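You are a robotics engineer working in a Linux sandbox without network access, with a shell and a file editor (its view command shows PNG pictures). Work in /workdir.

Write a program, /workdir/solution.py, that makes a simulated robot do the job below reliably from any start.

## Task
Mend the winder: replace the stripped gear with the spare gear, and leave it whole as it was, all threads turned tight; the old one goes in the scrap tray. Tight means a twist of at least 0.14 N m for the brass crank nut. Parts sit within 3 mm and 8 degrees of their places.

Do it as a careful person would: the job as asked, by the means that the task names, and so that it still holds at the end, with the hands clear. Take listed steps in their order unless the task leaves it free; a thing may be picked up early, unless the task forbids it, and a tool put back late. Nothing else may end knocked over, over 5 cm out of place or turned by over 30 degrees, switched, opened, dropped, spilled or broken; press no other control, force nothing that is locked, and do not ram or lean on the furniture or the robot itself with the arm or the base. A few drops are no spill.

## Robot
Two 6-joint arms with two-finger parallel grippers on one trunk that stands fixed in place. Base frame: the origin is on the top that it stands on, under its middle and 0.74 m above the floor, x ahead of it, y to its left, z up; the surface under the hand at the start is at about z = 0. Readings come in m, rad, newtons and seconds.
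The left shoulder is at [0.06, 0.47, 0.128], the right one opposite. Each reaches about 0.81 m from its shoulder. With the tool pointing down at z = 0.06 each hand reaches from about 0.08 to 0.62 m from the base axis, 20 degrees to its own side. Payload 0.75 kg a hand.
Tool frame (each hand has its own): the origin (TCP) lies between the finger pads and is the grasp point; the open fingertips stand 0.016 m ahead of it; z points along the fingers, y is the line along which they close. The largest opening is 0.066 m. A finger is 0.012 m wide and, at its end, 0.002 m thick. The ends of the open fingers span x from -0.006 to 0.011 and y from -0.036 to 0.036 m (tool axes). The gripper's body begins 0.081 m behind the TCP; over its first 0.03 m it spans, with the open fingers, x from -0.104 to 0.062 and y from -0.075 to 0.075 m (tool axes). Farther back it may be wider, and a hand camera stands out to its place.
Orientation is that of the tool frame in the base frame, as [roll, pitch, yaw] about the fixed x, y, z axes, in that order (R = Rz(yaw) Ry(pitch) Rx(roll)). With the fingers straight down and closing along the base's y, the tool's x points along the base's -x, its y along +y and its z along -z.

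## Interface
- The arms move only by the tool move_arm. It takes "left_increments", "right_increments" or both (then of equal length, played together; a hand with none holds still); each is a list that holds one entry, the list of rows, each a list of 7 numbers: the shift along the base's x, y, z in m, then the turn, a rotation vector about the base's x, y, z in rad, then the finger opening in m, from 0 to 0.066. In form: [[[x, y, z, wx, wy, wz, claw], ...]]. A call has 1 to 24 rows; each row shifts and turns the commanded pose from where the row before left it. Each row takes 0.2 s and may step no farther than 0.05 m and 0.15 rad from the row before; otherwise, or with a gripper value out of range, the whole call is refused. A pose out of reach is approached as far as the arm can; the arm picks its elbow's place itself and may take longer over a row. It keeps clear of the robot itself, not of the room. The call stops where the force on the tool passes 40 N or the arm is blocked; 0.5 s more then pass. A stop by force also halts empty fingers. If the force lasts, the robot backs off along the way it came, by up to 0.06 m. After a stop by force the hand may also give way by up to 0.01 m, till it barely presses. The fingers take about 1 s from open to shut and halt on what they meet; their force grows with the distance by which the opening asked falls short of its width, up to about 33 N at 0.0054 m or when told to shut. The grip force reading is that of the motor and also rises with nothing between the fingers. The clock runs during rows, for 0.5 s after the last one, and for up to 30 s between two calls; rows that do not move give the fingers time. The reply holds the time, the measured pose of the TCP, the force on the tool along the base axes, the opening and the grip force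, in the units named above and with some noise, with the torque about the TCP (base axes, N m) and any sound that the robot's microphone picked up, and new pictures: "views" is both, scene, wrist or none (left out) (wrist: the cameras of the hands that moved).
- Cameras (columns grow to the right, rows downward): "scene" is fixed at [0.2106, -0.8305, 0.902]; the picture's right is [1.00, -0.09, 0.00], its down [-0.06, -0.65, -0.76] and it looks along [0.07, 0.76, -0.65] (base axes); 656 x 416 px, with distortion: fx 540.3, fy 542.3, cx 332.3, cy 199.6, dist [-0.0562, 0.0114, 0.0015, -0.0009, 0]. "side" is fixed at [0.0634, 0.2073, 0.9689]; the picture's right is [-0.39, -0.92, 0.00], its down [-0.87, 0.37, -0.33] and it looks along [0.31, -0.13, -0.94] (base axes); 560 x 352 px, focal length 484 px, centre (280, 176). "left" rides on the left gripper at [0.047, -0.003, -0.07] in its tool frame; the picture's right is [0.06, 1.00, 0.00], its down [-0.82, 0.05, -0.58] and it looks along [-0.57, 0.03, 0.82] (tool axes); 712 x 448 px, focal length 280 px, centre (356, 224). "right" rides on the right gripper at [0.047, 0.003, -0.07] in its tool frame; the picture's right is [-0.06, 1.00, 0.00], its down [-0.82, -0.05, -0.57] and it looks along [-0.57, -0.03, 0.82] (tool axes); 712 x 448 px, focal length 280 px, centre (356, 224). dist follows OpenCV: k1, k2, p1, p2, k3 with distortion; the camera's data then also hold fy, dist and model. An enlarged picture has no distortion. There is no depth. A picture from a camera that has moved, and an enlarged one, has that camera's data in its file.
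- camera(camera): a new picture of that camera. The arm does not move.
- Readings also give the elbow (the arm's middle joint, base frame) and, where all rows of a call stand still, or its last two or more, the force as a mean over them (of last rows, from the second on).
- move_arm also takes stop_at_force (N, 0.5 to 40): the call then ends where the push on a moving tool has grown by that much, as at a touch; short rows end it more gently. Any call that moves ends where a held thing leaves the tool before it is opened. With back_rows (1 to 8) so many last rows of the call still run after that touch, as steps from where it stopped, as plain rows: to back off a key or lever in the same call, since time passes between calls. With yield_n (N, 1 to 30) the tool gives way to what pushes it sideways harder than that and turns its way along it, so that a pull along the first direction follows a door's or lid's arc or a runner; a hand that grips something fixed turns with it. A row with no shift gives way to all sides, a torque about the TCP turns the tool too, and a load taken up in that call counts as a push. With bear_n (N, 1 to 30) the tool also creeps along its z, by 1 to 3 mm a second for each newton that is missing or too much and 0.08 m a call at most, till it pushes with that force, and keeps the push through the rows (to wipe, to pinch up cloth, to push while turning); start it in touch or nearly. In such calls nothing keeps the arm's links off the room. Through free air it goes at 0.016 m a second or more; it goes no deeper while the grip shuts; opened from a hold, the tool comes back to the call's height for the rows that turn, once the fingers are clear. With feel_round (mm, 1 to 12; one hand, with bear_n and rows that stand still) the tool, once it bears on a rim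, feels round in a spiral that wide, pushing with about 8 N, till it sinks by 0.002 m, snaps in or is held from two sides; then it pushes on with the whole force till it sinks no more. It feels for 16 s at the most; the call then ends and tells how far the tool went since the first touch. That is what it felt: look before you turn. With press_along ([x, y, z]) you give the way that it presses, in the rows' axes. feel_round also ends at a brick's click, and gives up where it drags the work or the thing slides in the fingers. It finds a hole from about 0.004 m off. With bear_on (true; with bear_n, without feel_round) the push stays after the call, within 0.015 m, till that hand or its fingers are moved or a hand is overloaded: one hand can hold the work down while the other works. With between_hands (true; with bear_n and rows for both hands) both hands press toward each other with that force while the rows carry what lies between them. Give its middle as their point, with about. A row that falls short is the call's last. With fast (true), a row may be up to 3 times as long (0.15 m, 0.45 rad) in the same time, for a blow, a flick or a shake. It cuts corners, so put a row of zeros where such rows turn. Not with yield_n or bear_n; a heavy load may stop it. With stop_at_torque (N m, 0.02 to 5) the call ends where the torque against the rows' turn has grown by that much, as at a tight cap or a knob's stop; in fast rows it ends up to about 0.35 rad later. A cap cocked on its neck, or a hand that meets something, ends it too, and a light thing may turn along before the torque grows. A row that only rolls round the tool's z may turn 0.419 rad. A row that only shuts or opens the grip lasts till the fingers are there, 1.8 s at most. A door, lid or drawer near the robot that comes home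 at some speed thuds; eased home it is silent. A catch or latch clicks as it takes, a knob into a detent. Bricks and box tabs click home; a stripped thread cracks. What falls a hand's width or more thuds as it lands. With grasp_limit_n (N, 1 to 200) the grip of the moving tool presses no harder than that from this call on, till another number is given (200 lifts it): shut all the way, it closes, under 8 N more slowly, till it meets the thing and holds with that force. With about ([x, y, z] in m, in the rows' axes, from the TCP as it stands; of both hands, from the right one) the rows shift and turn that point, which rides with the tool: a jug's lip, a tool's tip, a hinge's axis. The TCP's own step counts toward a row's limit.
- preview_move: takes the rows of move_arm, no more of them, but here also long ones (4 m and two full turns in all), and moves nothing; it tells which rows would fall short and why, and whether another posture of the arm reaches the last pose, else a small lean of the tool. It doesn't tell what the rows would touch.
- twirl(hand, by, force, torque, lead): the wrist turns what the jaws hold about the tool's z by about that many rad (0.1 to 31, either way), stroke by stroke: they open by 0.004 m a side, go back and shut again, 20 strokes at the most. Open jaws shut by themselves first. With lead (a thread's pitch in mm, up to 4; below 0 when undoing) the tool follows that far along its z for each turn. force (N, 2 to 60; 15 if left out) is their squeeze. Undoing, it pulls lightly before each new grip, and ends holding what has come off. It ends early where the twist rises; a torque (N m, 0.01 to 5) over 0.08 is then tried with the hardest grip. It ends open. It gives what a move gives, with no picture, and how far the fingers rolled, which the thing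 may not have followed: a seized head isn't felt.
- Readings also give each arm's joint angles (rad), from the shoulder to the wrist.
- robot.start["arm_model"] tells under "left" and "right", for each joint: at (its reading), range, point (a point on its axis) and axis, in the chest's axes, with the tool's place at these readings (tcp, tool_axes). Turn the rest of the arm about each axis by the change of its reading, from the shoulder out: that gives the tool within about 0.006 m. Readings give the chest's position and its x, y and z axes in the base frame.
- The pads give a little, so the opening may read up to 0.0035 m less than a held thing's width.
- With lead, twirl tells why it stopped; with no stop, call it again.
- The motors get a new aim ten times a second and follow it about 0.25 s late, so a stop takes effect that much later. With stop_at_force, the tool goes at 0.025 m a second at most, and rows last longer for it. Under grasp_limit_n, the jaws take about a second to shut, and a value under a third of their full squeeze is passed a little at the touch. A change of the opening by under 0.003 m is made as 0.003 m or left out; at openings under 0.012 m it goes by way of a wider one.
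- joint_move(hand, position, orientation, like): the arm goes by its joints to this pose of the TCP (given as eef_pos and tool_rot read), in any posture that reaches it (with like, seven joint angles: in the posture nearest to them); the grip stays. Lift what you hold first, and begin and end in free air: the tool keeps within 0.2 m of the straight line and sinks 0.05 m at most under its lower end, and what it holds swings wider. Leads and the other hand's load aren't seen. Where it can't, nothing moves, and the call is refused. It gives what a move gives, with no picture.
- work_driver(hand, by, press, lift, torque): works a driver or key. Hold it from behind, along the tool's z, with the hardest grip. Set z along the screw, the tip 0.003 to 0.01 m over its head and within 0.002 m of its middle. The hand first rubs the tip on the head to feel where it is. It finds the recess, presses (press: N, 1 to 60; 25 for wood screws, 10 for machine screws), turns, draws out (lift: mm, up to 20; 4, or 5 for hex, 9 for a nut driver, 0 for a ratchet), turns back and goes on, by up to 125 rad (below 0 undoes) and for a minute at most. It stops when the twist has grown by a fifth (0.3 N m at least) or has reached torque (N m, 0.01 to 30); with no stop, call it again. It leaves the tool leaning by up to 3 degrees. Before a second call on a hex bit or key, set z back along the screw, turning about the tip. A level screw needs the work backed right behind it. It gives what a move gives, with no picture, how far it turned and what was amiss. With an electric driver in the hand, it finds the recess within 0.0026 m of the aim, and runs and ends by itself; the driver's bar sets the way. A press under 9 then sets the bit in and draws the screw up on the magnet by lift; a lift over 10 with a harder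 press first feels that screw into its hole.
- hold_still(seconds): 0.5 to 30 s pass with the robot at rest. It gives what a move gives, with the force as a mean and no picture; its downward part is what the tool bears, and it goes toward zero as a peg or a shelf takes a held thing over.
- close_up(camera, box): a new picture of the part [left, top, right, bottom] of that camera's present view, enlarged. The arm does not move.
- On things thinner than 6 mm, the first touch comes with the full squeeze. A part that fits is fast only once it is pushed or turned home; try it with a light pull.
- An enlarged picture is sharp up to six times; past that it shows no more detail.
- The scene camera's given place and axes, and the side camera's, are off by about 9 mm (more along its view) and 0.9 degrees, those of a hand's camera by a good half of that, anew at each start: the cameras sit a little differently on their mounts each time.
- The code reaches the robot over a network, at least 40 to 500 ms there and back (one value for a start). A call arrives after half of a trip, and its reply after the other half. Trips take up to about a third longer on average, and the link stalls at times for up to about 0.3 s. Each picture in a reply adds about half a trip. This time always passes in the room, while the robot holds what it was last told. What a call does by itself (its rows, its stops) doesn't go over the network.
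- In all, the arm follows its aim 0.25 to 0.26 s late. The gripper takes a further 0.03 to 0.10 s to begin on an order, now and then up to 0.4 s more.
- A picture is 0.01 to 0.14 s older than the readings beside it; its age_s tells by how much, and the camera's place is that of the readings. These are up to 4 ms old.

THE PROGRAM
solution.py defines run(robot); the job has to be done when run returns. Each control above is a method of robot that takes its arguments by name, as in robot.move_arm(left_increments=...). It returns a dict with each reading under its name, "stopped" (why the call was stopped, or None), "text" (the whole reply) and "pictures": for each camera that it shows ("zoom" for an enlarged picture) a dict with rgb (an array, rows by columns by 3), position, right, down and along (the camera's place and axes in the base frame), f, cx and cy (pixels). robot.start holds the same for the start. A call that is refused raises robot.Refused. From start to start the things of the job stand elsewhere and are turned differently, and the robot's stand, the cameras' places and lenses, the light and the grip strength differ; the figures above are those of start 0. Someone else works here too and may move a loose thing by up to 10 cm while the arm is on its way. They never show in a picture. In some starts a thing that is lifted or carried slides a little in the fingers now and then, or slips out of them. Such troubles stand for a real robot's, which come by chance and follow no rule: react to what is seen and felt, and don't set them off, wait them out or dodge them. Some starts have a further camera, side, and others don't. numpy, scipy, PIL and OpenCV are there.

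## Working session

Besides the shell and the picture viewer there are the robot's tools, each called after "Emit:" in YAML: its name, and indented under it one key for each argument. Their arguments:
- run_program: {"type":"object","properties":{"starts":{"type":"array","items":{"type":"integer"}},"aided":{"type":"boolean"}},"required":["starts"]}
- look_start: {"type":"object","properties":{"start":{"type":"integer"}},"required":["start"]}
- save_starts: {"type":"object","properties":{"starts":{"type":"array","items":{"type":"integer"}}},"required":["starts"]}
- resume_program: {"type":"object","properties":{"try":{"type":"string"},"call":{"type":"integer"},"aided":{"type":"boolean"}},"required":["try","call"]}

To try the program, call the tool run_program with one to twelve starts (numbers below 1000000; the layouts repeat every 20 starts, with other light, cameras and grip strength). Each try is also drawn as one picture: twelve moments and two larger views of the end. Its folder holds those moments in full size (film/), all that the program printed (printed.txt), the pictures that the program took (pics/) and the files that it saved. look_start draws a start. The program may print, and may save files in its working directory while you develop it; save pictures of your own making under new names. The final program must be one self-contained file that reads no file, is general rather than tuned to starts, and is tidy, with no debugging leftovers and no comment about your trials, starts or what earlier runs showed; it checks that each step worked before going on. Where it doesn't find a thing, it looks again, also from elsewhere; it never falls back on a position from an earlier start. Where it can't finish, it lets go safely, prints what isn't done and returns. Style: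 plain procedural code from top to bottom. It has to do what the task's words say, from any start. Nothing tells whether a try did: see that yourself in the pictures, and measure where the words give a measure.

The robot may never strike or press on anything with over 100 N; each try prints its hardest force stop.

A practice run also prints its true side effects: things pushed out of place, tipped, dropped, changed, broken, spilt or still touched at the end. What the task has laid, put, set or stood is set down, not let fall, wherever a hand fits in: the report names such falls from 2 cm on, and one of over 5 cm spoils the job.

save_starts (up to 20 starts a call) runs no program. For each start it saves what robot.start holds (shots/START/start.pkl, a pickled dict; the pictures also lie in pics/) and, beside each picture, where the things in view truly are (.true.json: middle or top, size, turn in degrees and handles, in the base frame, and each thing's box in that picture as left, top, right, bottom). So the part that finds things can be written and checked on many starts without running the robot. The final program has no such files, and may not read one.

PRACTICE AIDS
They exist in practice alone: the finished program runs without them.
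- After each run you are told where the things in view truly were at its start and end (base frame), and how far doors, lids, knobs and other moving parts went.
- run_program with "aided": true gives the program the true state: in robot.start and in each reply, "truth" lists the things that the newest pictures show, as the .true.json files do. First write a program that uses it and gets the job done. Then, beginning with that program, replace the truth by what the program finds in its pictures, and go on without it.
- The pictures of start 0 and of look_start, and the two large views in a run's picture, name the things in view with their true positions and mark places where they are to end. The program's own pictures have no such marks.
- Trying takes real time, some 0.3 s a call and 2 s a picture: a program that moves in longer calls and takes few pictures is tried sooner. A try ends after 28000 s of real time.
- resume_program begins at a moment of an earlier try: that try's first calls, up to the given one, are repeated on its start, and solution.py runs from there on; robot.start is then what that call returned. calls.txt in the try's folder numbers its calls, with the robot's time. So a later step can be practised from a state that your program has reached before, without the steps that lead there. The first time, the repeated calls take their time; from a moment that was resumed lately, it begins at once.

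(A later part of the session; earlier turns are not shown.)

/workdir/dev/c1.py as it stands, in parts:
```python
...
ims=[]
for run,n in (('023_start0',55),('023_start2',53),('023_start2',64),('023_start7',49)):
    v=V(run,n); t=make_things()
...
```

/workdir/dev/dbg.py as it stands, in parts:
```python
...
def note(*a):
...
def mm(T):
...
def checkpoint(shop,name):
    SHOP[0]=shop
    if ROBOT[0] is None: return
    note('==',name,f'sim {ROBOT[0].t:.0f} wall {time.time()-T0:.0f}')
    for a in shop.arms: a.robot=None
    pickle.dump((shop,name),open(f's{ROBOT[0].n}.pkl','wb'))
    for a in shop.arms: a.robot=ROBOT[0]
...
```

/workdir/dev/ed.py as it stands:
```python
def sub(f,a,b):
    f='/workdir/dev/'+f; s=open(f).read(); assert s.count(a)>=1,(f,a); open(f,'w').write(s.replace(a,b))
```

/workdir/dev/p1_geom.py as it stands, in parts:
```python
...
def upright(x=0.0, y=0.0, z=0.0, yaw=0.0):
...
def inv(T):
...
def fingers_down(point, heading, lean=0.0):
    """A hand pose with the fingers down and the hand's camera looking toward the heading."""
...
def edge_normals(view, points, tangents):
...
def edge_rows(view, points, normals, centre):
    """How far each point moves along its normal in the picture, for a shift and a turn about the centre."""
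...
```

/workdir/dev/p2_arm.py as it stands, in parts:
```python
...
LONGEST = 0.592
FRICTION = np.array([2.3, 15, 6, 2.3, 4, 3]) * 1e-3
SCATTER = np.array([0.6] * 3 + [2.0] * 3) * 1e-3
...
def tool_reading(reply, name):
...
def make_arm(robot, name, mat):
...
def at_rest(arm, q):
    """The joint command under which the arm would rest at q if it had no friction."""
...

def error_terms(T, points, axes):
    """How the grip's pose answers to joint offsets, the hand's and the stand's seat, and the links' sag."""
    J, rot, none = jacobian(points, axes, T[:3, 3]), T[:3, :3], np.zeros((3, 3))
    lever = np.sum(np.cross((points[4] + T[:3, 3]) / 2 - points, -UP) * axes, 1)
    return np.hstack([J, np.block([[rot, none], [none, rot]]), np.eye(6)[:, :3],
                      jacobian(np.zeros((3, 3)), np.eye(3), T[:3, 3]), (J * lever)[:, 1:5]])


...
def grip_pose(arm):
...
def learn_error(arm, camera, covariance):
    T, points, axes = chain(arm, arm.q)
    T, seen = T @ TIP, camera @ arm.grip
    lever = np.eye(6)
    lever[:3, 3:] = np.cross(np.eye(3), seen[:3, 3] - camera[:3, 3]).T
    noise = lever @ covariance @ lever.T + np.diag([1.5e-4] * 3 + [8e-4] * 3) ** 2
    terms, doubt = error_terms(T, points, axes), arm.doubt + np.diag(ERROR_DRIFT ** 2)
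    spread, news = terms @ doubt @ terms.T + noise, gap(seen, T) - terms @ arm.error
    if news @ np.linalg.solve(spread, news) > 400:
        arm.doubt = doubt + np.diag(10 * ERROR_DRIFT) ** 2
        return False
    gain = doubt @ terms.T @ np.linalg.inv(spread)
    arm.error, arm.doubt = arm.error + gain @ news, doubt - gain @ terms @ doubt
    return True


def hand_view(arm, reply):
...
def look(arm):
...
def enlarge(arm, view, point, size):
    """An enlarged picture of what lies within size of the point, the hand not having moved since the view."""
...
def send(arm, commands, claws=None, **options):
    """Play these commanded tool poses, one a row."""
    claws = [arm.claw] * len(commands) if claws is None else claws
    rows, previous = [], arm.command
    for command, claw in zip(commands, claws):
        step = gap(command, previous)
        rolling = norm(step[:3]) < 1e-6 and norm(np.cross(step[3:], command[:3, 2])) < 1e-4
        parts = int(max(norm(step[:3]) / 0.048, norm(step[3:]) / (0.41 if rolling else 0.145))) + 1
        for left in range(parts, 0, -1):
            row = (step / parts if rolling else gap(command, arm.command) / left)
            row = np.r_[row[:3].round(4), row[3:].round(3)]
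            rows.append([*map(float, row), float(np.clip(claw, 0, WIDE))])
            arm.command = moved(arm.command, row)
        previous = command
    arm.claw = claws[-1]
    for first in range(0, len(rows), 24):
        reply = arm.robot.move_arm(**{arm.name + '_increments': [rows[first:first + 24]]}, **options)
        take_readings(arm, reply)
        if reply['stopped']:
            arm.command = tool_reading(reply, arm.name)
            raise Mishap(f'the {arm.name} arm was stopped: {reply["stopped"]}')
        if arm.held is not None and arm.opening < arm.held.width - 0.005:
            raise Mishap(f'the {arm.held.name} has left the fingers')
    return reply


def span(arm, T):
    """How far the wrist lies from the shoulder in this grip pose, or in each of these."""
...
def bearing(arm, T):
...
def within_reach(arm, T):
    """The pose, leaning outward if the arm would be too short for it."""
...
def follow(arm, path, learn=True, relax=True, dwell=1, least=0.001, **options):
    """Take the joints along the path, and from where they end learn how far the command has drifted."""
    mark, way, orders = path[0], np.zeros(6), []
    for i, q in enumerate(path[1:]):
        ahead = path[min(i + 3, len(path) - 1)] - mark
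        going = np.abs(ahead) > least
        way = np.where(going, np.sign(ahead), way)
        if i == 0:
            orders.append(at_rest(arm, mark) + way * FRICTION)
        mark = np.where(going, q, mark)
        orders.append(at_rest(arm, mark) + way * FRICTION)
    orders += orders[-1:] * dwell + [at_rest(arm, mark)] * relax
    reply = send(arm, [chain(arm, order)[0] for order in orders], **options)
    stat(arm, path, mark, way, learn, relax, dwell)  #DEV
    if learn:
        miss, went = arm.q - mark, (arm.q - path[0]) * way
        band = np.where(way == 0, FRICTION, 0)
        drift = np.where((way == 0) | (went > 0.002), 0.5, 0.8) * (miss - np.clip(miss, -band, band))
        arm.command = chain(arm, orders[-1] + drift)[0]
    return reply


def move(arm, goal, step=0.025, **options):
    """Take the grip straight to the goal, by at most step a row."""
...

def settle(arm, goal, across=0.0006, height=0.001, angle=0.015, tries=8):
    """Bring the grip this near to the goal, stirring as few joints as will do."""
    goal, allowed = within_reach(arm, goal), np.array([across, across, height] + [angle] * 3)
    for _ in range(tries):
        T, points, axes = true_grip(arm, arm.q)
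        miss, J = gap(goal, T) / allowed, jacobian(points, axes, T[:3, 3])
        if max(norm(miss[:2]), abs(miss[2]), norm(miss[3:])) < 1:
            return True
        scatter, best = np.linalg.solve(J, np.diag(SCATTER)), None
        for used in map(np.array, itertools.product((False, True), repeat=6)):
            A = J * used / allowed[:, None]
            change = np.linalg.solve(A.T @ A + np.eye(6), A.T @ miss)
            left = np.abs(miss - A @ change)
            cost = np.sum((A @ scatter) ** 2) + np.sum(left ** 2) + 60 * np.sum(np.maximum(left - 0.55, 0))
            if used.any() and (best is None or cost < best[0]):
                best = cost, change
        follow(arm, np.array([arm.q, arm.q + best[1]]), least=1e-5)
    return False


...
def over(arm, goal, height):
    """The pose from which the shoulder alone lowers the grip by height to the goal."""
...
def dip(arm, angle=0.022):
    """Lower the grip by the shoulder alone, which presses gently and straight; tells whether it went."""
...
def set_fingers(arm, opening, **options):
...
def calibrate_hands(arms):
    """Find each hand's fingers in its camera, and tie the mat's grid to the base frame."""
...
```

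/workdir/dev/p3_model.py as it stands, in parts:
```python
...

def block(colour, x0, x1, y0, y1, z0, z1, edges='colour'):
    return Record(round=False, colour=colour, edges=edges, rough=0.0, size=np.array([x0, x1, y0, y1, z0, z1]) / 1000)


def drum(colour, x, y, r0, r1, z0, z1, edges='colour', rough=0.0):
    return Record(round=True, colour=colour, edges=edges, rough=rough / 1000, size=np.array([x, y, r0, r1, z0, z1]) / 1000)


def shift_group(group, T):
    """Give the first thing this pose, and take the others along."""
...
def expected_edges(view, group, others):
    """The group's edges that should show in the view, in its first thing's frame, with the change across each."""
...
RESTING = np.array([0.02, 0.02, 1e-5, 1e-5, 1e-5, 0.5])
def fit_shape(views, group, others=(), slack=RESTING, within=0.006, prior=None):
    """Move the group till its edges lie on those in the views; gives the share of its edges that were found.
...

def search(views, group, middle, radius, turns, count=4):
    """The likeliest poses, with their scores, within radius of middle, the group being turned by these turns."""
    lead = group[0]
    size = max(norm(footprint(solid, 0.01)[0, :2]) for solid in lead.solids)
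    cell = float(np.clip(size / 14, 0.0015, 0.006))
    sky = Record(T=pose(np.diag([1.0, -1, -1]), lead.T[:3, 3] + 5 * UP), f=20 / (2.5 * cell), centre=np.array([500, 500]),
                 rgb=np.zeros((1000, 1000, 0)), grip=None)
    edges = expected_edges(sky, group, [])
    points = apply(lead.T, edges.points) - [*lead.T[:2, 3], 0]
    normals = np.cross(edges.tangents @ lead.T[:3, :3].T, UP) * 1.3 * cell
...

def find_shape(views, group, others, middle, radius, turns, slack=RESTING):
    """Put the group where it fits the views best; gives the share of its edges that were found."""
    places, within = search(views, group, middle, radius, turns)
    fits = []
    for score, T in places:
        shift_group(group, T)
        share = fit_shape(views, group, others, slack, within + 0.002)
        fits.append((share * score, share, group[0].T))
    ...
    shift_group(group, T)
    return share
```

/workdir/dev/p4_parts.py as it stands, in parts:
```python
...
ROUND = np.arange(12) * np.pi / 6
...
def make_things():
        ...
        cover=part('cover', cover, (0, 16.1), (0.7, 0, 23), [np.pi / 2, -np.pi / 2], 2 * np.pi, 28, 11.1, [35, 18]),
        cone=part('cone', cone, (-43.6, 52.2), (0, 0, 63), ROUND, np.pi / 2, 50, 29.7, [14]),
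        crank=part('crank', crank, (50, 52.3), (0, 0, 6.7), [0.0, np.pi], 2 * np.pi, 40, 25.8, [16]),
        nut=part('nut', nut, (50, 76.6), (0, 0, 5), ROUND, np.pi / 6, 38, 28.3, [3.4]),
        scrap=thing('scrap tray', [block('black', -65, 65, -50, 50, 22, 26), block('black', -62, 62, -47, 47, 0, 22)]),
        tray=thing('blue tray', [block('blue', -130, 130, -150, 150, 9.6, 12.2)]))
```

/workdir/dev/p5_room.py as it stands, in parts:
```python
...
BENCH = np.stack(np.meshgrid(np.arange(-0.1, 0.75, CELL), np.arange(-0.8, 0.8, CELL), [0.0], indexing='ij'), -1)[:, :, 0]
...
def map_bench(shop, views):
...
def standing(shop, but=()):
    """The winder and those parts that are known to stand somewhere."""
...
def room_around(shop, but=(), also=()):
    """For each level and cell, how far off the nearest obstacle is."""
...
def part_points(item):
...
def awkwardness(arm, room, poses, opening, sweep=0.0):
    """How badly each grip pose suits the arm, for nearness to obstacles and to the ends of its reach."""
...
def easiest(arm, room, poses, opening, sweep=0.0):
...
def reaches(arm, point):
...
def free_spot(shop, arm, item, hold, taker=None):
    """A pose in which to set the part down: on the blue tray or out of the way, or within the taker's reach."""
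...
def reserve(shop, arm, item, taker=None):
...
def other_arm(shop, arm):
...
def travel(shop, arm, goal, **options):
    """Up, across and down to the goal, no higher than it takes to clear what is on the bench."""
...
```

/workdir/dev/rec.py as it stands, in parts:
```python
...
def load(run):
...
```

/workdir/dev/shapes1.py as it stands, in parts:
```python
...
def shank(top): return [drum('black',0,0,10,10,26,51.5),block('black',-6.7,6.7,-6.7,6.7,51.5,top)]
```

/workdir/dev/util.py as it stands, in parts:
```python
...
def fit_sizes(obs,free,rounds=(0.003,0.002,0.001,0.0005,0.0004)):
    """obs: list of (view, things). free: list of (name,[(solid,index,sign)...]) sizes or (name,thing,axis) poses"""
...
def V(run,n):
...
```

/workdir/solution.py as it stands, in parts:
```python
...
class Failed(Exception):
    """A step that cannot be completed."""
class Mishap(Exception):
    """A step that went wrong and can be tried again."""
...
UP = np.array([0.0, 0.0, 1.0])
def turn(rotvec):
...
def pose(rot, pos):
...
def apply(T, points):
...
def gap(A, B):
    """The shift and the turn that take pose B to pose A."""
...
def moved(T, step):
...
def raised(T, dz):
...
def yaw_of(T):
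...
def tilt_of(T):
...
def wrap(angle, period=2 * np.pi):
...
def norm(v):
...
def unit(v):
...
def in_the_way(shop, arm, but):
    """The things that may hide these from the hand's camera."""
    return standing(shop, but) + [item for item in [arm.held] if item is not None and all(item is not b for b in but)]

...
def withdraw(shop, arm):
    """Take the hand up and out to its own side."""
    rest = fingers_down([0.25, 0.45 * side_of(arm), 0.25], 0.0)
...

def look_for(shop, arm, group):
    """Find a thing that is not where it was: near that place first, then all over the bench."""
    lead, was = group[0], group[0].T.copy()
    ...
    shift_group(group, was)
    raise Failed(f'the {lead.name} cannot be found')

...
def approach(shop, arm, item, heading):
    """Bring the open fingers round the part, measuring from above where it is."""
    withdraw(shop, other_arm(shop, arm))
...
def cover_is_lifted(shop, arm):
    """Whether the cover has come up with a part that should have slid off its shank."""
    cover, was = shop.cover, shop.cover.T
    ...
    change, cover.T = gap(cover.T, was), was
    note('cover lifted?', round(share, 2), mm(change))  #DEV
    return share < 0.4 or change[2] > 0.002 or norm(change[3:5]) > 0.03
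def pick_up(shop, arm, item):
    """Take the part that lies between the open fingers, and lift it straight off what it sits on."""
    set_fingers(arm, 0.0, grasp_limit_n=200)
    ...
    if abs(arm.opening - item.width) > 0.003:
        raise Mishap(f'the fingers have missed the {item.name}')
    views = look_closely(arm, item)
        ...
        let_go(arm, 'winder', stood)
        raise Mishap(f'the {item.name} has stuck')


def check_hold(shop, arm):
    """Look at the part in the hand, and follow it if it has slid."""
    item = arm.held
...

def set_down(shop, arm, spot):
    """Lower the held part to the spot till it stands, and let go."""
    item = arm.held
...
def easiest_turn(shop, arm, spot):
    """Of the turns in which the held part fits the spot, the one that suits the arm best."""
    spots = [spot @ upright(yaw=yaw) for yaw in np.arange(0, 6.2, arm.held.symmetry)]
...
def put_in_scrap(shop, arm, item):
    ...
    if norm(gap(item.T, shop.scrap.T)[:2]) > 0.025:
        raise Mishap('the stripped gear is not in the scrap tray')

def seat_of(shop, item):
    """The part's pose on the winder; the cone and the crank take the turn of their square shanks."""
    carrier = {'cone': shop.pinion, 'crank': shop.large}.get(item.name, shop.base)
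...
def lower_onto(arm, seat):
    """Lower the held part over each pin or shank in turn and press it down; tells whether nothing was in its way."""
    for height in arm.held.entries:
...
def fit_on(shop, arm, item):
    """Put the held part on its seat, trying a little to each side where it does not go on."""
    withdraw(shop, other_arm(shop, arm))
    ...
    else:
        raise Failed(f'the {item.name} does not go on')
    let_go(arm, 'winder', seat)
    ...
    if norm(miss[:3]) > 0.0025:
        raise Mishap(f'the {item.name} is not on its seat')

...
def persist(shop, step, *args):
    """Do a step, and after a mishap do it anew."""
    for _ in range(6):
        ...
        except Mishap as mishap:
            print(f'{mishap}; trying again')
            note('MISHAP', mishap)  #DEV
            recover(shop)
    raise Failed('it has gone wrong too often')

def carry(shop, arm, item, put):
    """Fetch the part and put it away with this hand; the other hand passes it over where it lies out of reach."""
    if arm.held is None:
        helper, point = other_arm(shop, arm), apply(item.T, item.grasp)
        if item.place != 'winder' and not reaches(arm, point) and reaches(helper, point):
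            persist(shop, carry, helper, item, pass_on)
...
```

View /workdir/tmp/m1.png

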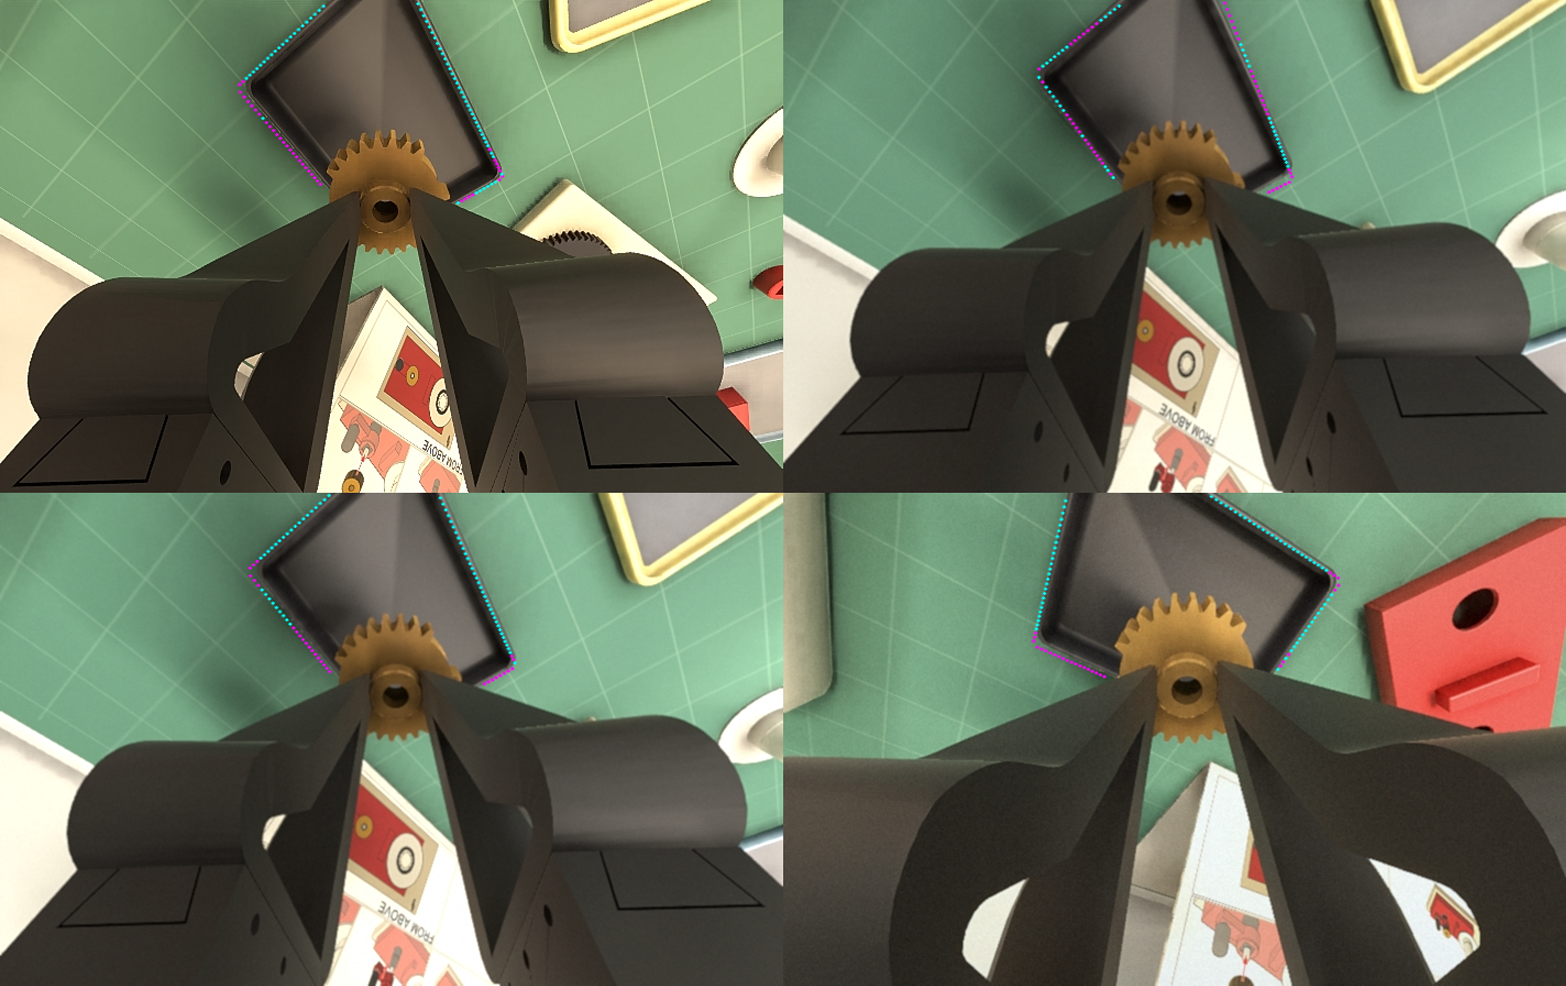

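```bash
cd /workdir/dev; cat > c2.py <<'EOF'
from p7_job import *
from util import *; from dbg import *
import copy
solids=make_things().scrap.solids; obs=[]; free=[]
sets=[('023_start0',[55,5,6,7,8]),('023_start2',[53,64,5,6,7,8]),('023_start7',[49,5,6,7,8])]
its=[]
for run,ns in sets:
    t=make_things(); v=V(run,ns[0])
    for k,(T,p) in v.things.items(): getattr(t,k).T=T.copy()
    s=t.scrap; s.solids=solids; s.T[2,3]=0; vs=[V(run,n) for n in ns]
    print(fit_shape(vs,[s],[t.old],RESTING,0.008))
    for v in vs: obs.append((v,[s]))
    free+=[('x',s,0),('y',s,1),('yaw',s,5)]; its.append((s,vs,t.old))
a,b=solids
free+=[('X',[(a,1,1),(a,0,-1),(b,1,1),(b,0,-1)]),('Y',[(a,3,1),(a,2,-1),(b,3,1),(b,2,-1)]),('Z',[(a,5,1),(a,4,1),(b,5,1)]),('bx',[(b,1,1),(b,0,-1),(b,3,1),(b,2,-1)])]
fit_sizes(obs,free); print(a.size*1e3,b.size*1e3)
for r in (0,0.0005,0.001):
    a.rough=b.rough=r
    print(r,[(round(fit_shape(vs[:1],[s],[o],RESTING,0.012),2),round(fit_shape(vs[-4:],[s],[],RESTING,0.012),2)) for s,vs,o in its])
# lookouts for the cover
t=make_things(); shop,_=pickle.load(open('../runs/023_start7/s255.pkl','rb')); arm=shop.arms[1]
W=[t.base,t.large,t.pinion,t.spare]
for w in W[1:]: w.T=w.seat.copy()
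for h in (np.pi/2,-np.pi/2):
  hold=inv(fingers_down(t.cover.grasp,h))
  for x,y,z in ((0,0,.055),(.075,0,.085),(-.075,0,.085),(.12,0,.085),(-.12,0,.085),(-.15,0,.1),(.15,0,.1),(0,.06,.085),(0,-.06,.085),(0,.1,.085),(0,-.1,.085)):
    t.cover.T=upright(x,y,z+.016); v=Record(T=t.cover.T@inv(hold)@inv(arm.grip),f=280,centre=np.array([355.5,223.5]),rgb=np.zeros((448,712,3)),grip=arm.grip,opening=0.011)
    e=expected_edges(v,W,[t.cover])
    if len(e.points)<3: print(round(h,1),x,y,z,0); continue
    _,N=edge_normals(v,e.points,e.tangents); J=edge_rows(v,e.points,N,np.zeros(3))[:,[0,1,5]]
    print(round(h,1),x,y,z,len(e.points),(np.sqrt(np.diag(np.linalg.inv(J.T@J+1e-3*np.eye(3))))*[1e3,1e3,57]*3).round(2))
EOF
python3 c2.py
```

```text
0.5629358464898228
0.38782574174297474
0.5514861946886902
X=64.70(0.10)  Y=49.25(0.11)  Z=25.16(0.25)  bx=62.57(0.13)
[-64.7   64.7  -49.25  49.25  21.16  25.16] [-62.57  62.57 -47.12  47.12   0.    21.16]
0 [(0.72, 0.58), (0.64, 0.6), (0.68, 0.66)]
0.0005 [(0.73, 0.65), (0.67, 0.7), (0.64, 0.72)]
0.001 [(0.71, 0.73), (0.61, 0.74), (0.67, 0.83)]
1.6 0 0 0.055 3 [   22.72 94868.33    25.66]
1.6 0.075 0 0.085 53 [0.32 0.73 0.67]
1.6 -0.075 0 0.085 35 [1.43 0.45 0.44]
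1.6 0.12 0 0.085 62 [0.54 0.86 0.98]
1.6 -0.12 0 0.085 71 [0.56 0.22 0.29]
1.6 -0.15 0 0.1 61 [0.77 0.2  0.24]
1.6 0.15 0 0.1 78 [0.44 0.43 0.58]
1.6 0 0.06 0.085 8 [0.71 3.12 4.2 ]
1.6 0 -0.06 0.085 0
1.6 0 0.1 0.085 3 [   20.12 94868.33    24.59]
1.6 0 -0.1 0.085 17 [94868.33     0.98     3.38]
-1.6 0 0 0.055 0
-1.6 0.075 0 0.085 93 [0.34 0.38 0.36]
-1.6 -0.075 0 0.085 0
-1.6 0.12 0 0.085 113 [0.44 0.22 0.28]
-1.6 -0.12 0 0.085 3 [17756.59  9168.13  5286.16]
-1.6 -0.15 0 0.1 7 [ 9.12 18.87 11.6 ]
-1.6 0.15 0 0.1 135 [0.44 0.16 0.21]
-1.6 0 0.06 0.085 0
-1.6 0 -0.06 0.085 7 [0.95 4.54 5.95]
-1.6 0 0.1 0.085 17 [94868.33     0.98     3.38]
-1.6 0 -0.1 0.085 3 [   20.16 94868.33    24.63]
```

```bash
cd /workdir/dev; cp -r /workdir/dev /workdir/tmp/dev_023; cat > ed1.py <<'EOF'
from ed import sub
# ---- arm
sub('p2_arm.py','FRICTION = np.array([2.3, 15, 6, 2.3, 4, 3]) * 1e-3','FRICTION = np.array([2.8, 10, 4.3, 2.3, 3.8, 3.3]) * 1e-3')
sub('p2_arm.py','''def error_terms(T, points''','''def friction_at(arm, q):
    """How far each joint stops short of its command; that grows with its load."""
    return FRICTION + 0.4 * np.abs(at_rest(arm, q) - q)


def error_terms(T, points''')
sub('p2_arm.py','''            orders.append(at_rest(arm, mark) + way * FRICTION)
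        mark = np.where(going, q, mark)
        orders.append(at_rest(arm, mark) + way * FRICTION)''','''            orders.append(at_rest(arm, mark) + way * friction_at(arm, mark))
        mark = np.where(going, q, mark)
        orders.append(at_rest(arm, mark) + way * friction_at(arm, mark))''')
sub('p2_arm.py','band = np.where(way == 0, FRICTION, 0)','band = np.where(way == 0, friction_at(arm, mark), 0)')
sub('p2_arm.py','''            arm.command = tool_reading(reply, arm.name)
            raise''','''            arm.command = tool_reading(reply, arm.name)
            if 'stop_at_torque' in options and 'torque' in reply['stopped']:
                return reply
            raise''')
sub('p2_arm.py','''def settle(arm, goal, across=0.0006, height=0.001, angle=0.015, tries=8):
    """Bring the grip this near to the goal, stirring as few joints as will do."""
    goal, allowed = within_reach(arm, goal), np.array([across, across, height] + [angle] * 3)
    for _ in range(tries):
        T, points''','''def settle(arm, goal, across=0.0006, angle=0.015):
    """Bring the grip about this near to the goal, stirring as few joints as will do."""
    goal = within_reach(arm, goal)
    for attempt in range(12):
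        allowed = np.array([across, across, 0.001] + [angle] * 3) * (1 + 0.12 * max(attempt - 2, 0))
        T, points''')
sub('p2_arm.py','''< 1:
            return True
''','''< 1:
            break
''')
sub('p2_arm.py','''least=1e-5)
    return False
''','''least=1e-5)
    note('  settled', attempt, mm(gap(grip_pose(arm), goal)))  #DEV
''')
# ---- model
sub('p3_model.py',"""def block(colour, x0, x1, y0, y1, z0, z1, edges='colour'):
    return Record(round=False, colour=colour, edges=edges, rough=0.0, size=np.array([x0, x1, y0, y1, z0, z1]) / 1000)""",
"""def block(colour, x0, x1, y0, y1, z0, z1, edges='colour', rough=0.0):
    return Record(round=False, colour=colour, edges=edges, rough=rough / 1000,
                  size=np.array([x0, x1, y0, y1, z0, z1]) / 1000)""")
sub('p3_model.py',"""rough=rough / 1000, size=np.array([x, y, r0, r1, z0, z1]) / 1000)""","""rough=rough / 1000,
                  size=np.array([x, y, r0, r1, z0, z1]) / 1000)""")
sub('p3_model.py','''def search(views, group, middle, radius, turns, count=4):
    """The likeliest poses, with their scores, within radius of middle, the group being turned by these turns."""
    lead = group[0]
''','''def search(views, group, middle, radius, count=4):
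    """The likeliest poses, with their scores, within radius of middle and at the group's present height."""
    lead = group[0]
    turns = [0.0] if all(solid.round for solid in lead.solids) else np.arange(36) * np.pi / 18
''')
sub('p3_model.py','''def find_shape(views, group, others, middle, radius, turns, slack=RESTING):''','''def find_shape(views, group, others, middle, radius):''')
sub('p3_model.py','search(views, group, middle, radius, turns)','search(views, group, middle, radius)')
sub('p3_model.py','share = fit_shape(views, group, others, slack, within + 0.002)','share = fit_shape(views, group, others, RESTING, within + 0.002)')
# ---- parts
sub('p4_parts.py',"[block('black', -65, 65, -50, 50, 22, 26), block('black', -62, 62, -47, 47, 0, 22)]),",
"[block('black', -64.7, 64.7, -49.3, 49.3, 21.2, 25.2, rough=0.6),\n                                   block('black', -62.6, 62.6, -47.1, 47.1, 0, 21.2, rough=0.6)]),")
sub('p4_parts.py',"(0, 0, 63), ROUND, np.pi / 2,","(0, 0, 63), ROUND, 2 * np.pi,")
EOF
python3 ed1.py
cat > p6_handle.py <<'EOF'
from p5_room import *
#---8<---

# ---------------------------------------------------------------- finding things

HOVER = 0.045
SEEN = 0.45
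NEAR = np.array([0.001, 0.001, 1e-5, 1e-5, 1e-5, 0.005])
LOOSE = np.array([0.01, 0.01, 0.004, 0.03, 0.03, 0.3])
FIXED = np.full(6, 1e-6)
SLIDING = np.array([0.004, 0.0005, 0.004, 0.02, 0.12, 0.03])


def on_winder(shop):
    return [item for item in shop.items if item.place == 'winder']


def in_the_way(shop, arm, but):
    """The things that may hide these from the hand's camera."""
    return standing(shop, but) + [item for item in [arm.held] if item is not None and all(item is not b for b in but)]


def look_closely(arm, item):
    view = look(arm)
    points = apply(item.T, part_points(item))
    middle = (points.min(0) + points.max(0)) / 2
    size = np.linalg.norm(points - middle, axis=1).max() + 0.008
    return [view] if size > 0.075 else [view, enlarge(arm, view, middle, size)]


def side_of(arm):
    return np.sign(arm.points[1][1])


def nearest_arm(arms, point):
    return min(arms, key=lambda arm: span(arm, fingers_down(point, 0.0)))


def withdraw(shop, arm):
    """Take the hand up and out to its own side."""
    rest = fingers_down([0.25, 0.45 * side_of(arm), 0.25], 0.0)
    if norm(gap(rest, grip_pose(arm))[:3]) > 0.03:
        travel(shop, arm, rest)


def survey(shop, turned=0.0):
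    """Views of the whole bench from above, each empty hand taking its own side."""
    views = []
    for arm in [arm for arm in shop.arms if arm.held is None]:
        withdraw(shop, other_arm(shop, arm))
        side = side_of(arm)
        for x, y, heading in ((0.3, 0.42, 0.0), (0.42, 0.2, 0.0), (0.3, 0.1, -0.8), (0.18, 0.14, -0.8)):
            travel(shop, arm, fingers_down([x, y * side, 0.25], (heading + turned) * side))
            views.append(look(arm))
    return views


def look_around(shop, point):
    """Two views of the place round the point, by the nearest empty hand."""
    arm = nearest_arm([arm for arm in shop.arms if arm.held is None], point)
    withdraw(shop, other_arm(shop, arm))
    shoulder, views = arm.points[1] * [1, 1, 0], []
    outward = point * [1, 1, 0] - shoulder
    for short in (0.13, 0.0):
        radius = np.clip(norm(outward), 0.33, 0.52) - short
        travel(shop, arm, fingers_down(shoulder + radius * unit(outward) + 0.23 * UP, np.arctan2(outward[1], outward[0])))
        views.append(look(arm))
    return views


def look_for(shop, lead):
    """Find a thing that is not where it was: near that place first, then all over the bench."""
    group = on_winder(shop) if lead is shop.base else [lead]
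    others, was = standing(shop, group), lead.T.copy()
    is_part = hasattr(lead, 'seat')
    levels = {0.0, 0.005, 0.016, 0.026, 0.036, lead.seat[2, 3]} if is_part else {0.0}
    views = look_around(shop, was[:3, 3])
    for attempt, (middle, radius) in enumerate([(was[:2, 3], 0.14)] + [((0.3, 0.0), 0.5)] * 2):
        views += survey(shop, 0.5 * attempt - 0.5) if attempt else []
        fits = []
        for z in levels:
            shift_group(group, upright(*was[:2, 3], z, yaw_of(was)))
            find_shape(views, group, others, middle, radius)
            fits.append((fit_resting(views, group, others), lead.T))
        note('look_for', lead.name, radius, mm(was), [(round(s, 2), mm(T)) for s, T in fits])  #DEV
        share, T = max(fits, key=lambda fit: fit[0])
        shift_group(group, T)
        if share > SEEN:
            if is_part:
                lead.place = 'winder' if norm(gap(T, seat_of(shop, lead))[:3]) < 0.008 else 'bench'
            return
    shift_group(group, was)
    raise Failed(f'the {lead.name} cannot be found')


def fit_resting(views, group, others, within=0.006):
    """Fit the group to the views; it keeps its height and tilt unless these are plainly wrong."""
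    lead, was = group[0], group[0].T.copy()
    share = fit_shape(views, group, others, LOOSE, within)
    found = lead.T
    if abs(found[2, 3] - was[2, 3]) < 0.003 and norm(found[:3, 2] - was[:3, 2]) < 0.07:
        shift_group(group, moved(was, gap(found, was) * [1, 1, 0, 0, 0, 1]))
        share = fit_shape(views, group, others, RESTING, 0.002)
    note('  free', lead.name, mm(gap(found, was)))  #DEV
    return share


def sight(shop, arm, group, views, slack=None, within=0.006):
    """Measure where the group stands; where it is not seen there, it has to be looked for."""
    lead, was, others = group[0], group[0].T.copy(), in_the_way(shop, arm, group)
    share = fit_resting(views, group, others, within) if slack is None else fit_shape(views, group, others, slack, within)
    note('sight', lead.name, round(share, 2), views[0].exact, mm(lead.T), 'd', mm(gap(lead.T, was)))  #DEV
    if share < SEEN:
        shift_group(group, was)
        shop.lost = lead
        raise Mishap(f'the {lead.name} is not where it was')


def sight_part(shop, arm, item):
    views = look_closely(arm, item)
    if item.place == 'winder':
        sight(shop, arm, on_winder(shop), views[:1], RESTING)
    on_thread = item is shop.nut and item.place == 'winder'
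    sight(shop, arm, [item], views, LOOSE * [1, 1, 1, 0.01, 0.01, 0.01] if on_thread else None)


# ---------------------------------------------------------------- taking and putting

def seat_of(shop, item):
    """The part's pose on the winder; the cone and the crank take the turn of their square shanks."""
    carrier = {'cone': shop.pinion, 'crank': shop.large}.get(item.name, shop.base)
    return upright(*(shop.base.T @ item.seat)[:3, 3], yaw_of(carrier.T))


def grasp_of(item, heading, ahead=0.0015):
    """The grip pose in the part's frame, the part lying this far from the last joint's axis toward the pads' middle."""
    return fingers_down(item.grasp + apply(upright(yaw=heading), [ahead, 0, 0]), heading)


def best_heading(shop, arm, item):
    """The heading that suits the part where it lies and, if it fits in one turn only, on its seat."""
    room, grasps = room_around(shop, [item]), np.array([grasp_of(item, heading) for heading in item.headings])
    places = [item.T, seat_of(shop, item)] if item.symmetry > np.pi else [item.T]
    return item.headings[np.argmin(sum(awkwardness(arm, room, T @ grasps, item.opening) for T in places))]


def approach(shop, arm, item, grasp):
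    """Bring the open fingers round the part, measuring from above where it is."""
    withdraw(shop, other_arm(shop, arm))
    arm.claw = item.opening
    for _ in range(3):
        travel(shop, arm, raised(item.T @ grasp, HOVER))
        sight_part(shop, arm, item)
        if norm(gap(item.T @ grasp, grip_pose(arm))[:2]) < 0.012:
            break
    move(arm, raised(item.T @ grasp, HOVER - 0.012), 0.01, dwell=0, relax=False, learn=False)
    move(arm, raised(item.T @ grasp, 0.001), 0.008)
    settle(arm, item.T @ grasp)


def cover_is_lifted(shop, arm):
    """Whether the cover has come up with a part that should have slid off its shank."""
    cover, was = shop.cover, shop.cover.T
    share = fit_shape([look(arm)], [cover], in_the_way(shop, arm, [cover]), LOOSE, 0.008)
    change, cover.T = gap(cover.T, was), was
    note('cover lifted?', round(share, 2), mm(change))  #DEV
    return share < 0.35 or change[2] > 0.004 or norm(change[3:5]) > 0.06


def pick_up(shop, arm, item):
    """Take the part that lies between the open fingers, and lift it straight off what it sits on."""
    set_fingers(arm, 0.0, grasp_limit_n=200)
    note('width', item.name, round(arm.opening * 1e3, 1))  #DEV
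    if abs(arm.opening - item.width) > 0.003:
        raise Mishap(f'the fingers have missed the {item.name}')
    views, stood = look_closely(arm, item), item.T
    share = fit_resting(views, [item], standing(shop, [item]), 0.004)
    note('in fingers', item.name, round(share, 2), mm(gap(item.T, stood)))  #DEV
    if share > SEEN:
        stood = item.T
    mounted, start = item.place == 'winder', grip_pose(arm)
    arm.held, arm.hold, item.place = item, inv(views[0].T @ arm.grip) @ stood, 'hand'
    note('hold', item.name, mm(arm.hold))  #DEV
    move(arm, raised(start, 0.02 + mounted * item.entries[0]), 0.005)
    note('lifted', item.name, mm(gap(grip_pose(arm), start)), round(arm.opening * 1e3, 1))  #DEV
    if mounted and shop.cover.place == 'winder' and cover_is_lifted(shop, arm):
        move(arm, start, 0.004, learn=False)
        dip(arm)
        let_go(arm, 'winder', stood)
        raise Mishap(f'the {item.name} has stuck')


def check_hold(shop, arm):
    """Look at the part in the hand, and follow it if it has slid."""
    item = arm.held
    item.T = grip_pose(arm) @ arm.hold
    views = look_closely(arm, item)
    grip, was = views[0].T @ arm.grip, item.T.copy()
    spread = np.kron(np.eye(2), grip[:3, :3]) * SLIDING
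    spread[:3, 3:] = np.cross(spread[3:, 3:].T, was[:3, 3] - grip[:3, 3]).T
    unmoved = fit_shape(views, [item], standing(shop), FIXED)
    share = fit_shape(views, [item], standing(shop), spread @ spread.T, 0.006 if unmoved > SEEN else 0.01)
    note('check_hold', item.name, round(unmoved, 2), round(share, 2), views[0].exact, mm(gap(inv(grip) @ item.T, arm.hold)))  #DEV
    if share > max(SEEN, unmoved + 0.1):
        arm.hold = inv(grip) @ item.T
    item.T = grip @ arm.hold
    return views


def height_over(arm, goal):
    return (grip_pose(arm) @ arm.hold)[2, 3] - goal[2, 3]


def press_down(arm, angle=0.022):
    for _ in range(5):
        if not dip(arm, angle):
            return


def let_go(arm, place, spot):
    item, arm.held = arm.held, None
    item.T, item.place = spot, place
    set_fingers(arm, item.opening)
    move(arm, raised(grip_pose(arm), HOVER), 0.008)


def set_down(shop, arm, spot):
    """Lower the held part to the spot till it stands, and let go."""
    item = arm.held
    travel(shop, arm, raised(spot, 0.02) @ inv(arm.hold))
    check_hold(shop, arm)
    move(arm, over(arm, spot @ inv(arm.hold), 0.004), 0.005)
    note('set_down', item.name, mm(spot), round(height_over(arm, spot) * 1e3, 1))  #DEV
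    press_down(arm)
    note(' stands', round(height_over(arm, spot) * 1e3, 1))  #DEV
    stands = grip_pose(arm) @ arm.hold
    let_go(arm, 'bench', upright(*stands[:2, 3], spot[2, 3], yaw_of(stands)))


def park(shop, arm, item):
    set_down(shop, arm, free_spot(shop, arm, item, arm.hold))
    shop.reserved.pop(item.name, None)


def pass_on(shop, arm, item):
    set_down(shop, arm, free_spot(shop, arm, item, arm.hold, other_arm(shop, arm)))


def easiest_turn(shop, arm, spot):
    """Of the turns in which the held part fits the spot, the one that suits the arm best."""
    spots = [spot @ upright(yaw=yaw) for yaw in np.arange(0, 6.2, arm.held.symmetry)]
    return spots[easiest(arm, room_around(shop), [T @ inv(arm.hold) for T in spots], arm.held.opening)]


def put_in_scrap(shop, arm, item):
    withdraw(shop, other_arm(shop, arm))
    spot = easiest_turn(shop, arm, raised(shop.scrap.T, 0.004))
    travel(shop, arm, raised(spot, 0.07) @ inv(arm.hold))
    sight(shop, arm, [shop.scrap], [look(arm)], RESTING, 0.012)
    set_down(shop, arm, pose(spot[:3, :3], shop.scrap.T[:3, 3] + 0.004 * UP))
    sight_part(shop, arm, item)
    if norm(gap(item.T, shop.scrap.T)[:2]) > 0.025:
        raise Mishap('the stripped gear is not in the scrap tray')


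def lower_onto(arm, seat):
    """Lower the held part over each pin or shank in turn and press it down; tells whether nothing was in its way."""
    for height in arm.held.entries:
        start = over(arm, raised(seat, height) @ inv(arm.hold), 0.003)
        move(arm, raised(start, 0.001), 0.006)
        settle(arm, start, 0.0005, 0.008)
        note(' entry', mm(inv(seat) @ grip_pose(arm) @ arm.hold))  #DEV
        going = True
        while height_over(arm, seat) > max(height - 0.004, 0.0018):
            if not going:
                note(' blocked', mm(inv(seat) @ grip_pose(arm) @ arm.hold))  #DEV
                return False
            going = dip(arm)
        note(' in', mm(inv(seat) @ grip_pose(arm) @ arm.hold))  #DEV
    if height_over(arm, seat) > 0.004:
        move(arm, over(arm, seat @ inv(arm.hold), 0.002), 0.003, learn=False)
        note(' down', mm(inv(seat) @ grip_pose(arm) @ arm.hold))  #DEV
    press_down(arm, 0.028)
    note(' pressed', mm(inv(seat) @ grip_pose(arm) @ arm.hold))  #DEV
    return True


def fit_on(shop, arm, item):
    """Put the held part on its seat, trying a little to each side where it does not go on."""
    withdraw(shop, other_arm(shop, arm))
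    turned = inv(seat_of(shop, item)) @ easiest_turn(shop, arm, seat_of(shop, item))
    above = upright(z=item.entries[0] + 0.02)
    lookout = upright(0.11, 0, 0.09) if item is shop.cover else above
    square = item is shop.cone or item is shop.crank
    for x, y, yaw in ((0, 0, 0), (0, 0, 0), (1, 0, 1), (-1, 0, -1), (0, 1, 2), (0, -1, -2), (0, 0, 3), (0, 0, -3), (0, 0, 4)):
        travel(shop, arm, seat_of(shop, item) @ turned @ lookout @ inv(arm.hold))
        sight(shop, arm, on_winder(shop), check_hold(shop, arm)[:1], NEAR)
        seat = seat_of(shop, item) @ turned @ (upright(yaw=0.18 * yaw) if square else upright(0.001 * x, 0.001 * y))
        if lookout is not above:
            travel(shop, arm, seat @ above @ inv(arm.hold))
            check_hold(shop, arm)
        if lower_onto(arm, seat):
            check_hold(shop, arm)
            note('seated?', item.name, mm(inv(seat) @ item.T))  #DEV
            if item.T[2, 3] - seat[2, 3] < 0.003:
                break
        move(arm, seat @ above @ inv(arm.hold), 0.004)
    else:
        raise Failed(f'the {item.name} does not go on')
    let_go(arm, 'winder', seat)
    sight_part(shop, arm, item)
    miss = gap(item.T, seat_of(shop, item))
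    note('after', item.name, mm(miss))  #DEV
    if norm(miss[:3]) > 0.0028 or tilt_of(item.T) > 0.07:
        raise Mishap(f'the {item.name} is not on its seat')


def recover(shop):
    """After a mishap: open a hand that holds nothing, take it up out of the way, and look for what is lost."""
    for arm in shop.arms:
        item = arm.held
        if item is not None and arm.opening < item.width - 0.005:
            item.T, item.place, arm.held, shop.lost = grip_pose(arm) @ arm.hold, None, None, item
        if grip_pose(arm)[2, 3] < 0.16:
            if arm.held is None:
                set_fingers(arm, max(arm.claw, arm.opening + 0.012))
            move(arm, raised(grip_pose(arm), HOVER), 0.008)
    if shop.lost is not None:
        look_for(shop, shop.lost)
        shop.lost = None


def persist(shop, step, *args):
    """Do a step, and after a mishap do it anew."""
    for attempt in range(7):
        try:
            if attempt:
                recover(shop)
            return step(shop, *args)
        except Mishap as mishap:
            print(f'{mishap}; trying again')
            note('MISHAP', mishap)  #DEV
    raise Failed('it has gone wrong too often')


def carry(shop, arm, item, put):
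    """Fetch the part and put it away with this hand; the other hand passes it over where it lies out of reach."""
    if arm.held is None:
        helper, point = other_arm(shop, arm), apply(item.T, item.grasp)
        if helper.held is item or item.place != 'winder' and not reaches(arm, point) and reaches(helper, point):
            persist(shop, carry, helper, item, pass_on)
        approach(shop, arm, item, grasp_of(item, best_heading(shop, arm, item)))
        pick_up(shop, arm, item)
    put(shop, arm, item)
EOF
cat > p7_job.py <<'EOF'
from p6_handle import *
#---8<---

# ---------------------------------------------------------------- the nut
# The crank's knob leaves the fingers a quarter of a turn, so the nut is turned in strokes. Where it turns hard,
# the strokes are short and the nut lies in the middle of the pads, so that it cannot roll out of them.

SWEEP = 0.81
SHORT = 0.45
THREAD = 0.0078
STROKE = 0.00125 * SWEEP / np.pi
PADS_MIDDLE = 0.003
TIGHT = 0.18


def nut_heading(shop, arm, way):
    """The hand's heading, in the nut's frame, at which a stroke begins; way is 1 to undo and -1 to tighten."""
    nut = shop.nut
    nut.T = upright(*nut.T[:3, 3], yaw_of(shop.crank.T))
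    poses = [nut.T @ grasp_of(nut, heading) for heading in (0.0, np.pi)]
    return np.pi * easiest(arm, room_around(shop, [nut]), poses, nut.opening, SWEEP) - way * SWEEP


def nut_height(shop):
    """How far the nut stands over the crank."""
    return shop.nut.T[2, 3] - shop.nut.seat[2, 3] + THREAD


def stroke(arm, nut, angle, **options):
    """Shut, turn, open and turn back; tells whether the twist ended the turn."""
    start = arm.command
    send(arm, [start], [0.0], grasp_limit_n=200)
    if abs(arm.opening - nut.width) > 0.003:
        raise Mishap('the fingers have missed the nut')
    reply = send(arm, [start @ upright(yaw=-angle)], **options)
    note('  stroke', round(angle, 2), reply[arm.name + '_moment'][2], round(arm.opening * 1e3, 1), round(arm.q[5], 3), bool(reply['stopped']))  #DEV
    send(arm, [start @ upright(yaw=yaw_of(inv(start) @ arm.command)), start], [nut.opening] * 2)
    return bool(reply['stopped'])


def centre_on_nut(shop, arm, grasp):
    sight_part(shop, arm, shop.nut)
    note('nut height', round(nut_height(shop) * 1e3, 2))  #DEV
    settle(arm, shop.nut.T @ grasp)


def undo_nut(shop, arm):
    nut, heading = shop.nut, nut_heading(shop, arm, 1)
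    approach(shop, arm, nut, grasp_of(nut, heading, PADS_MIDDLE))
    for _ in range(14):
        if nut_height(shop) < 0.0008:
            centre_on_nut(shop, arm, grasp_of(nut, heading, PADS_MIDDLE))
            for _ in range(2):
                stroke(arm, nut, SHORT)
            centre_on_nut(shop, arm, grasp_of(nut, heading))
        needed = max(2, int((THREAD - nut_height(shop)) / STROKE) + 3)
        for _ in range(min(needed, 5)):
            stroke(arm, nut, 2 * SWEEP)
        centre_on_nut(shop, arm, grasp_of(nut, heading))
        if needed <= 5 and nut_height(shop) > THREAD - 0.0015:
            return
    raise Failed('the nut does not come undone')


def tighten_nut(shop, arm):
    nut, heading = shop.nut, nut_heading(shop, arm, -1)
    approach(shop, arm, nut, grasp_of(nut, heading))
    for _ in range(14):
        seated = any(stroke(arm, nut, -2 * SWEEP, stop_at_torque=0.1) for _ in range(5))
        centre_on_nut(shop, arm, grasp_of(nut, heading, PADS_MIDDLE) if seated else grasp_of(nut, heading))
        if seated and nut_height(shop) < 0.0015:
            if sum(stroke(arm, nut, -SHORT, stop_at_torque=TIGHT) for _ in range(3)) >= 2:
                move(arm, raised(grip_pose(arm), HOVER), 0.008)
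                return
    raise Failed('the nut does not come tight')


# ---------------------------------------------------------------- the job

def make_shop(robot):
    shop, mat = make_things(), Record(phase=None)
    shop.arms = [make_arm(robot, name, mat) for name in ('left', 'right')]
    shop.items = [shop.base, shop.large, shop.pinion, shop.old, shop.spare, shop.cover, shop.cone, shop.crank, shop.nut]
    shop.reserved, shop.lost = {}, None
    shop.obstacles, shop.ground = np.zeros((2,) + BENCH.shape[:2])
    shop.views = calibrate_hands(shop.arms)
    return shop


def take_stock(shop):
    """Find the winder, the spare gear and the trays, and map the room on the bench."""
    for arm in sorted(shop.arms, key=lambda arm: -side_of(arm) * grip_pose(arm)[1, 3]):
        withdraw(shop, arm)
    winder = [shop.base, shop.large, shop.pinion, shop.old, shop.cover, shop.cone, shop.crank, shop.nut]
    for item in winder[1:]:
        item.T = shop.base.T @ item.seat
    shop.nut.T, shop.spare.T = raised(shop.nut.T, -THREAD), upright(z=0.005)
    for turned in (0.0, 0.5, -0.5):
        shop.views += survey(shop, turned)
        for group in (winder, [shop.scrap], [shop.spare], [shop.tray]):
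            if group[0].place is None:
                share = find_shape(shop.views, group, standing(shop), (0.3, 0.0), 0.5)
                note('found', group[0].name, round(share, 2), mm(group[0].T))  #DEV
                for item in group if share > SEEN else []:
                    item.place = 'winder' if group is winder else 'bench'
        missing = [item.name for item in (shop.base, shop.scrap, shop.spare) if item.place is None]
        if not missing:
            return map_bench(shop, shop.views)
    raise Failed(f'the {missing[0]} cannot be found')


def plan_room(shop, arm):
    """Keep room free for passing the gears between the hands, and for the large parts."""
    if not all(reaches(arm, item.T[:3, 3]) for item in (shop.spare, shop.scrap)):
        reserve(shop, arm, shop.spare, other_arm(shop, arm))
    reserve(shop, arm, shop.cover)
    reserve(shop, arm, shop.cone)


def measure_shank(shop, arm, gear):
    """Look from beside the gear's square shank how it is turned."""
    top = apply(gear.T, [0, 0, 0.05])
    heading = bearing(arm, gear.T)
    travel(shop, arm, fingers_down(top + apply(upright(yaw=heading), [0.01, 0, 0.035]), heading))
    view = look(arm)
    sight(shop, arm, on_winder(shop), [view], RESTING)
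    views, was, fits = [view, enlarge(arm, view, top, 0.025)], gear.T.copy(), []
    for yaw in (0, -0.5, 0.5):
        gear.T = was @ upright(yaw=yaw)
        share = fit_shape(views, [gear], standing(shop, [gear]), np.array([4e-4] * 2 + [1e-5] * 3 + [0.3]), 0.003)
        fits.append((share, yaw_of(gear.T) - yaw_of(was)))
    note('shank', gear.name, [(round(s, 2), round(np.degrees(y), 1)) for s, y in fits])  #DEV
    gear.T = was @ upright(yaw=wrap(max(fits)[1], np.pi / 2))


def remove_nut(shop, arm):
    if shop.nut.place == 'winder':
        undo_nut(shop, arm)
        pick_up(shop, arm, shop.nut)
    carry(shop, arm, shop.nut, park)


def scrap_gear(shop, arm):
    carry(shop, arm if reaches(arm, shop.scrap.T[:3, 3]) else other_arm(shop, arm), shop.old, put_in_scrap)


def mount(shop, arm, item):
    if arm.held is None and item.place == 'bench' and (item is shop.cone or item is shop.crank):
        measure_shank(shop, arm, shop.pinion if item is shop.cone else shop.large)
    carry(shop, arm, item, fit_on)


def steps_of(shop):
    arm = nearest_arm(shop.arms, shop.base.T[:3, 3])
    return ([('take the nut off', remove_nut, arm)]
            + [(f'take the {item.name} off', carry, arm, item, park) for item in (shop.crank, shop.cone, shop.cover)]
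            + [('put the stripped gear in the scrap tray', scrap_gear, arm)]
            + [(f'fit the {item.name}', mount, arm, item) for item in (shop.spare, shop.cover, shop.cone, shop.crank, shop.nut)]
            + [('tighten the nut', tighten_nut, arm)])


def clear_hand(shop, arm):
    if arm.held is not None:
        park(shop, arm, arm.held)
    withdraw(shop, arm)


def run(robot):
    shop, steps = make_shop(robot), [('mend the winder',)]
    try:
        persist(shop, take_stock)
        steps = steps_of(shop)
        plan_room(shop, nearest_arm(shop.arms, shop.base.T[:3, 3]))
        while steps:
            checkpoint(shop, steps[0][0])  #DEV
            persist(shop, *steps[0][1:])
            steps.pop(0)
        print('The winder is mended, and the stripped gear is in the scrap tray.')
    except (Failed, robot.Refused) as trouble:
        print(f'Stopping, because {trouble}. Not done: {", ".join(step[0] for step in steps)}.')
        note('FAILED', trouble, traceback.format_exc()[-900:])  #DEV
    shop.lost = None
    for arm in shop.arms:
        try:
            persist(shop, clear_hand, arm)
        except (Failed, robot.Refused) as trouble:
            print(f'The {arm.name} hand is not clear, because {trouble}.')
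EOF
cat > ed2.py <<'EOF'
from ed import sub
sub('p6_handle.py','''        helper, point = other_arm(shop, arm), apply(item.T, item.grasp)
        if helper.held is item or item.place != 'winder' and not reaches(arm, point) and reaches(helper, point):''','''        helper, point = other_arm(shop, arm), apply(item.T, item.grasp)
        if helper.held is item or not reaches(arm, point) and nearest_arm(shop.arms, point) is helper:''')
sub('p2_arm.py','''    if reply['stopped']:''','''    if reply['stopped']:''')
sub('dbg.py','''    pickle.dump((shop,name),open(f's{ROBOT[0].n}.pkl','wb'))''','''    shop.views=[]; pickle.dump((shop,name),open(f's{ROBOT[0].n}.pkl','wb'))''')
EOF
python3 ed2.py; python3 build.py dev; python3 -m pyflakes ../solution.py 2>&1 | head
```

```text
1597 lines
python3.13: No module named pyflakes
```

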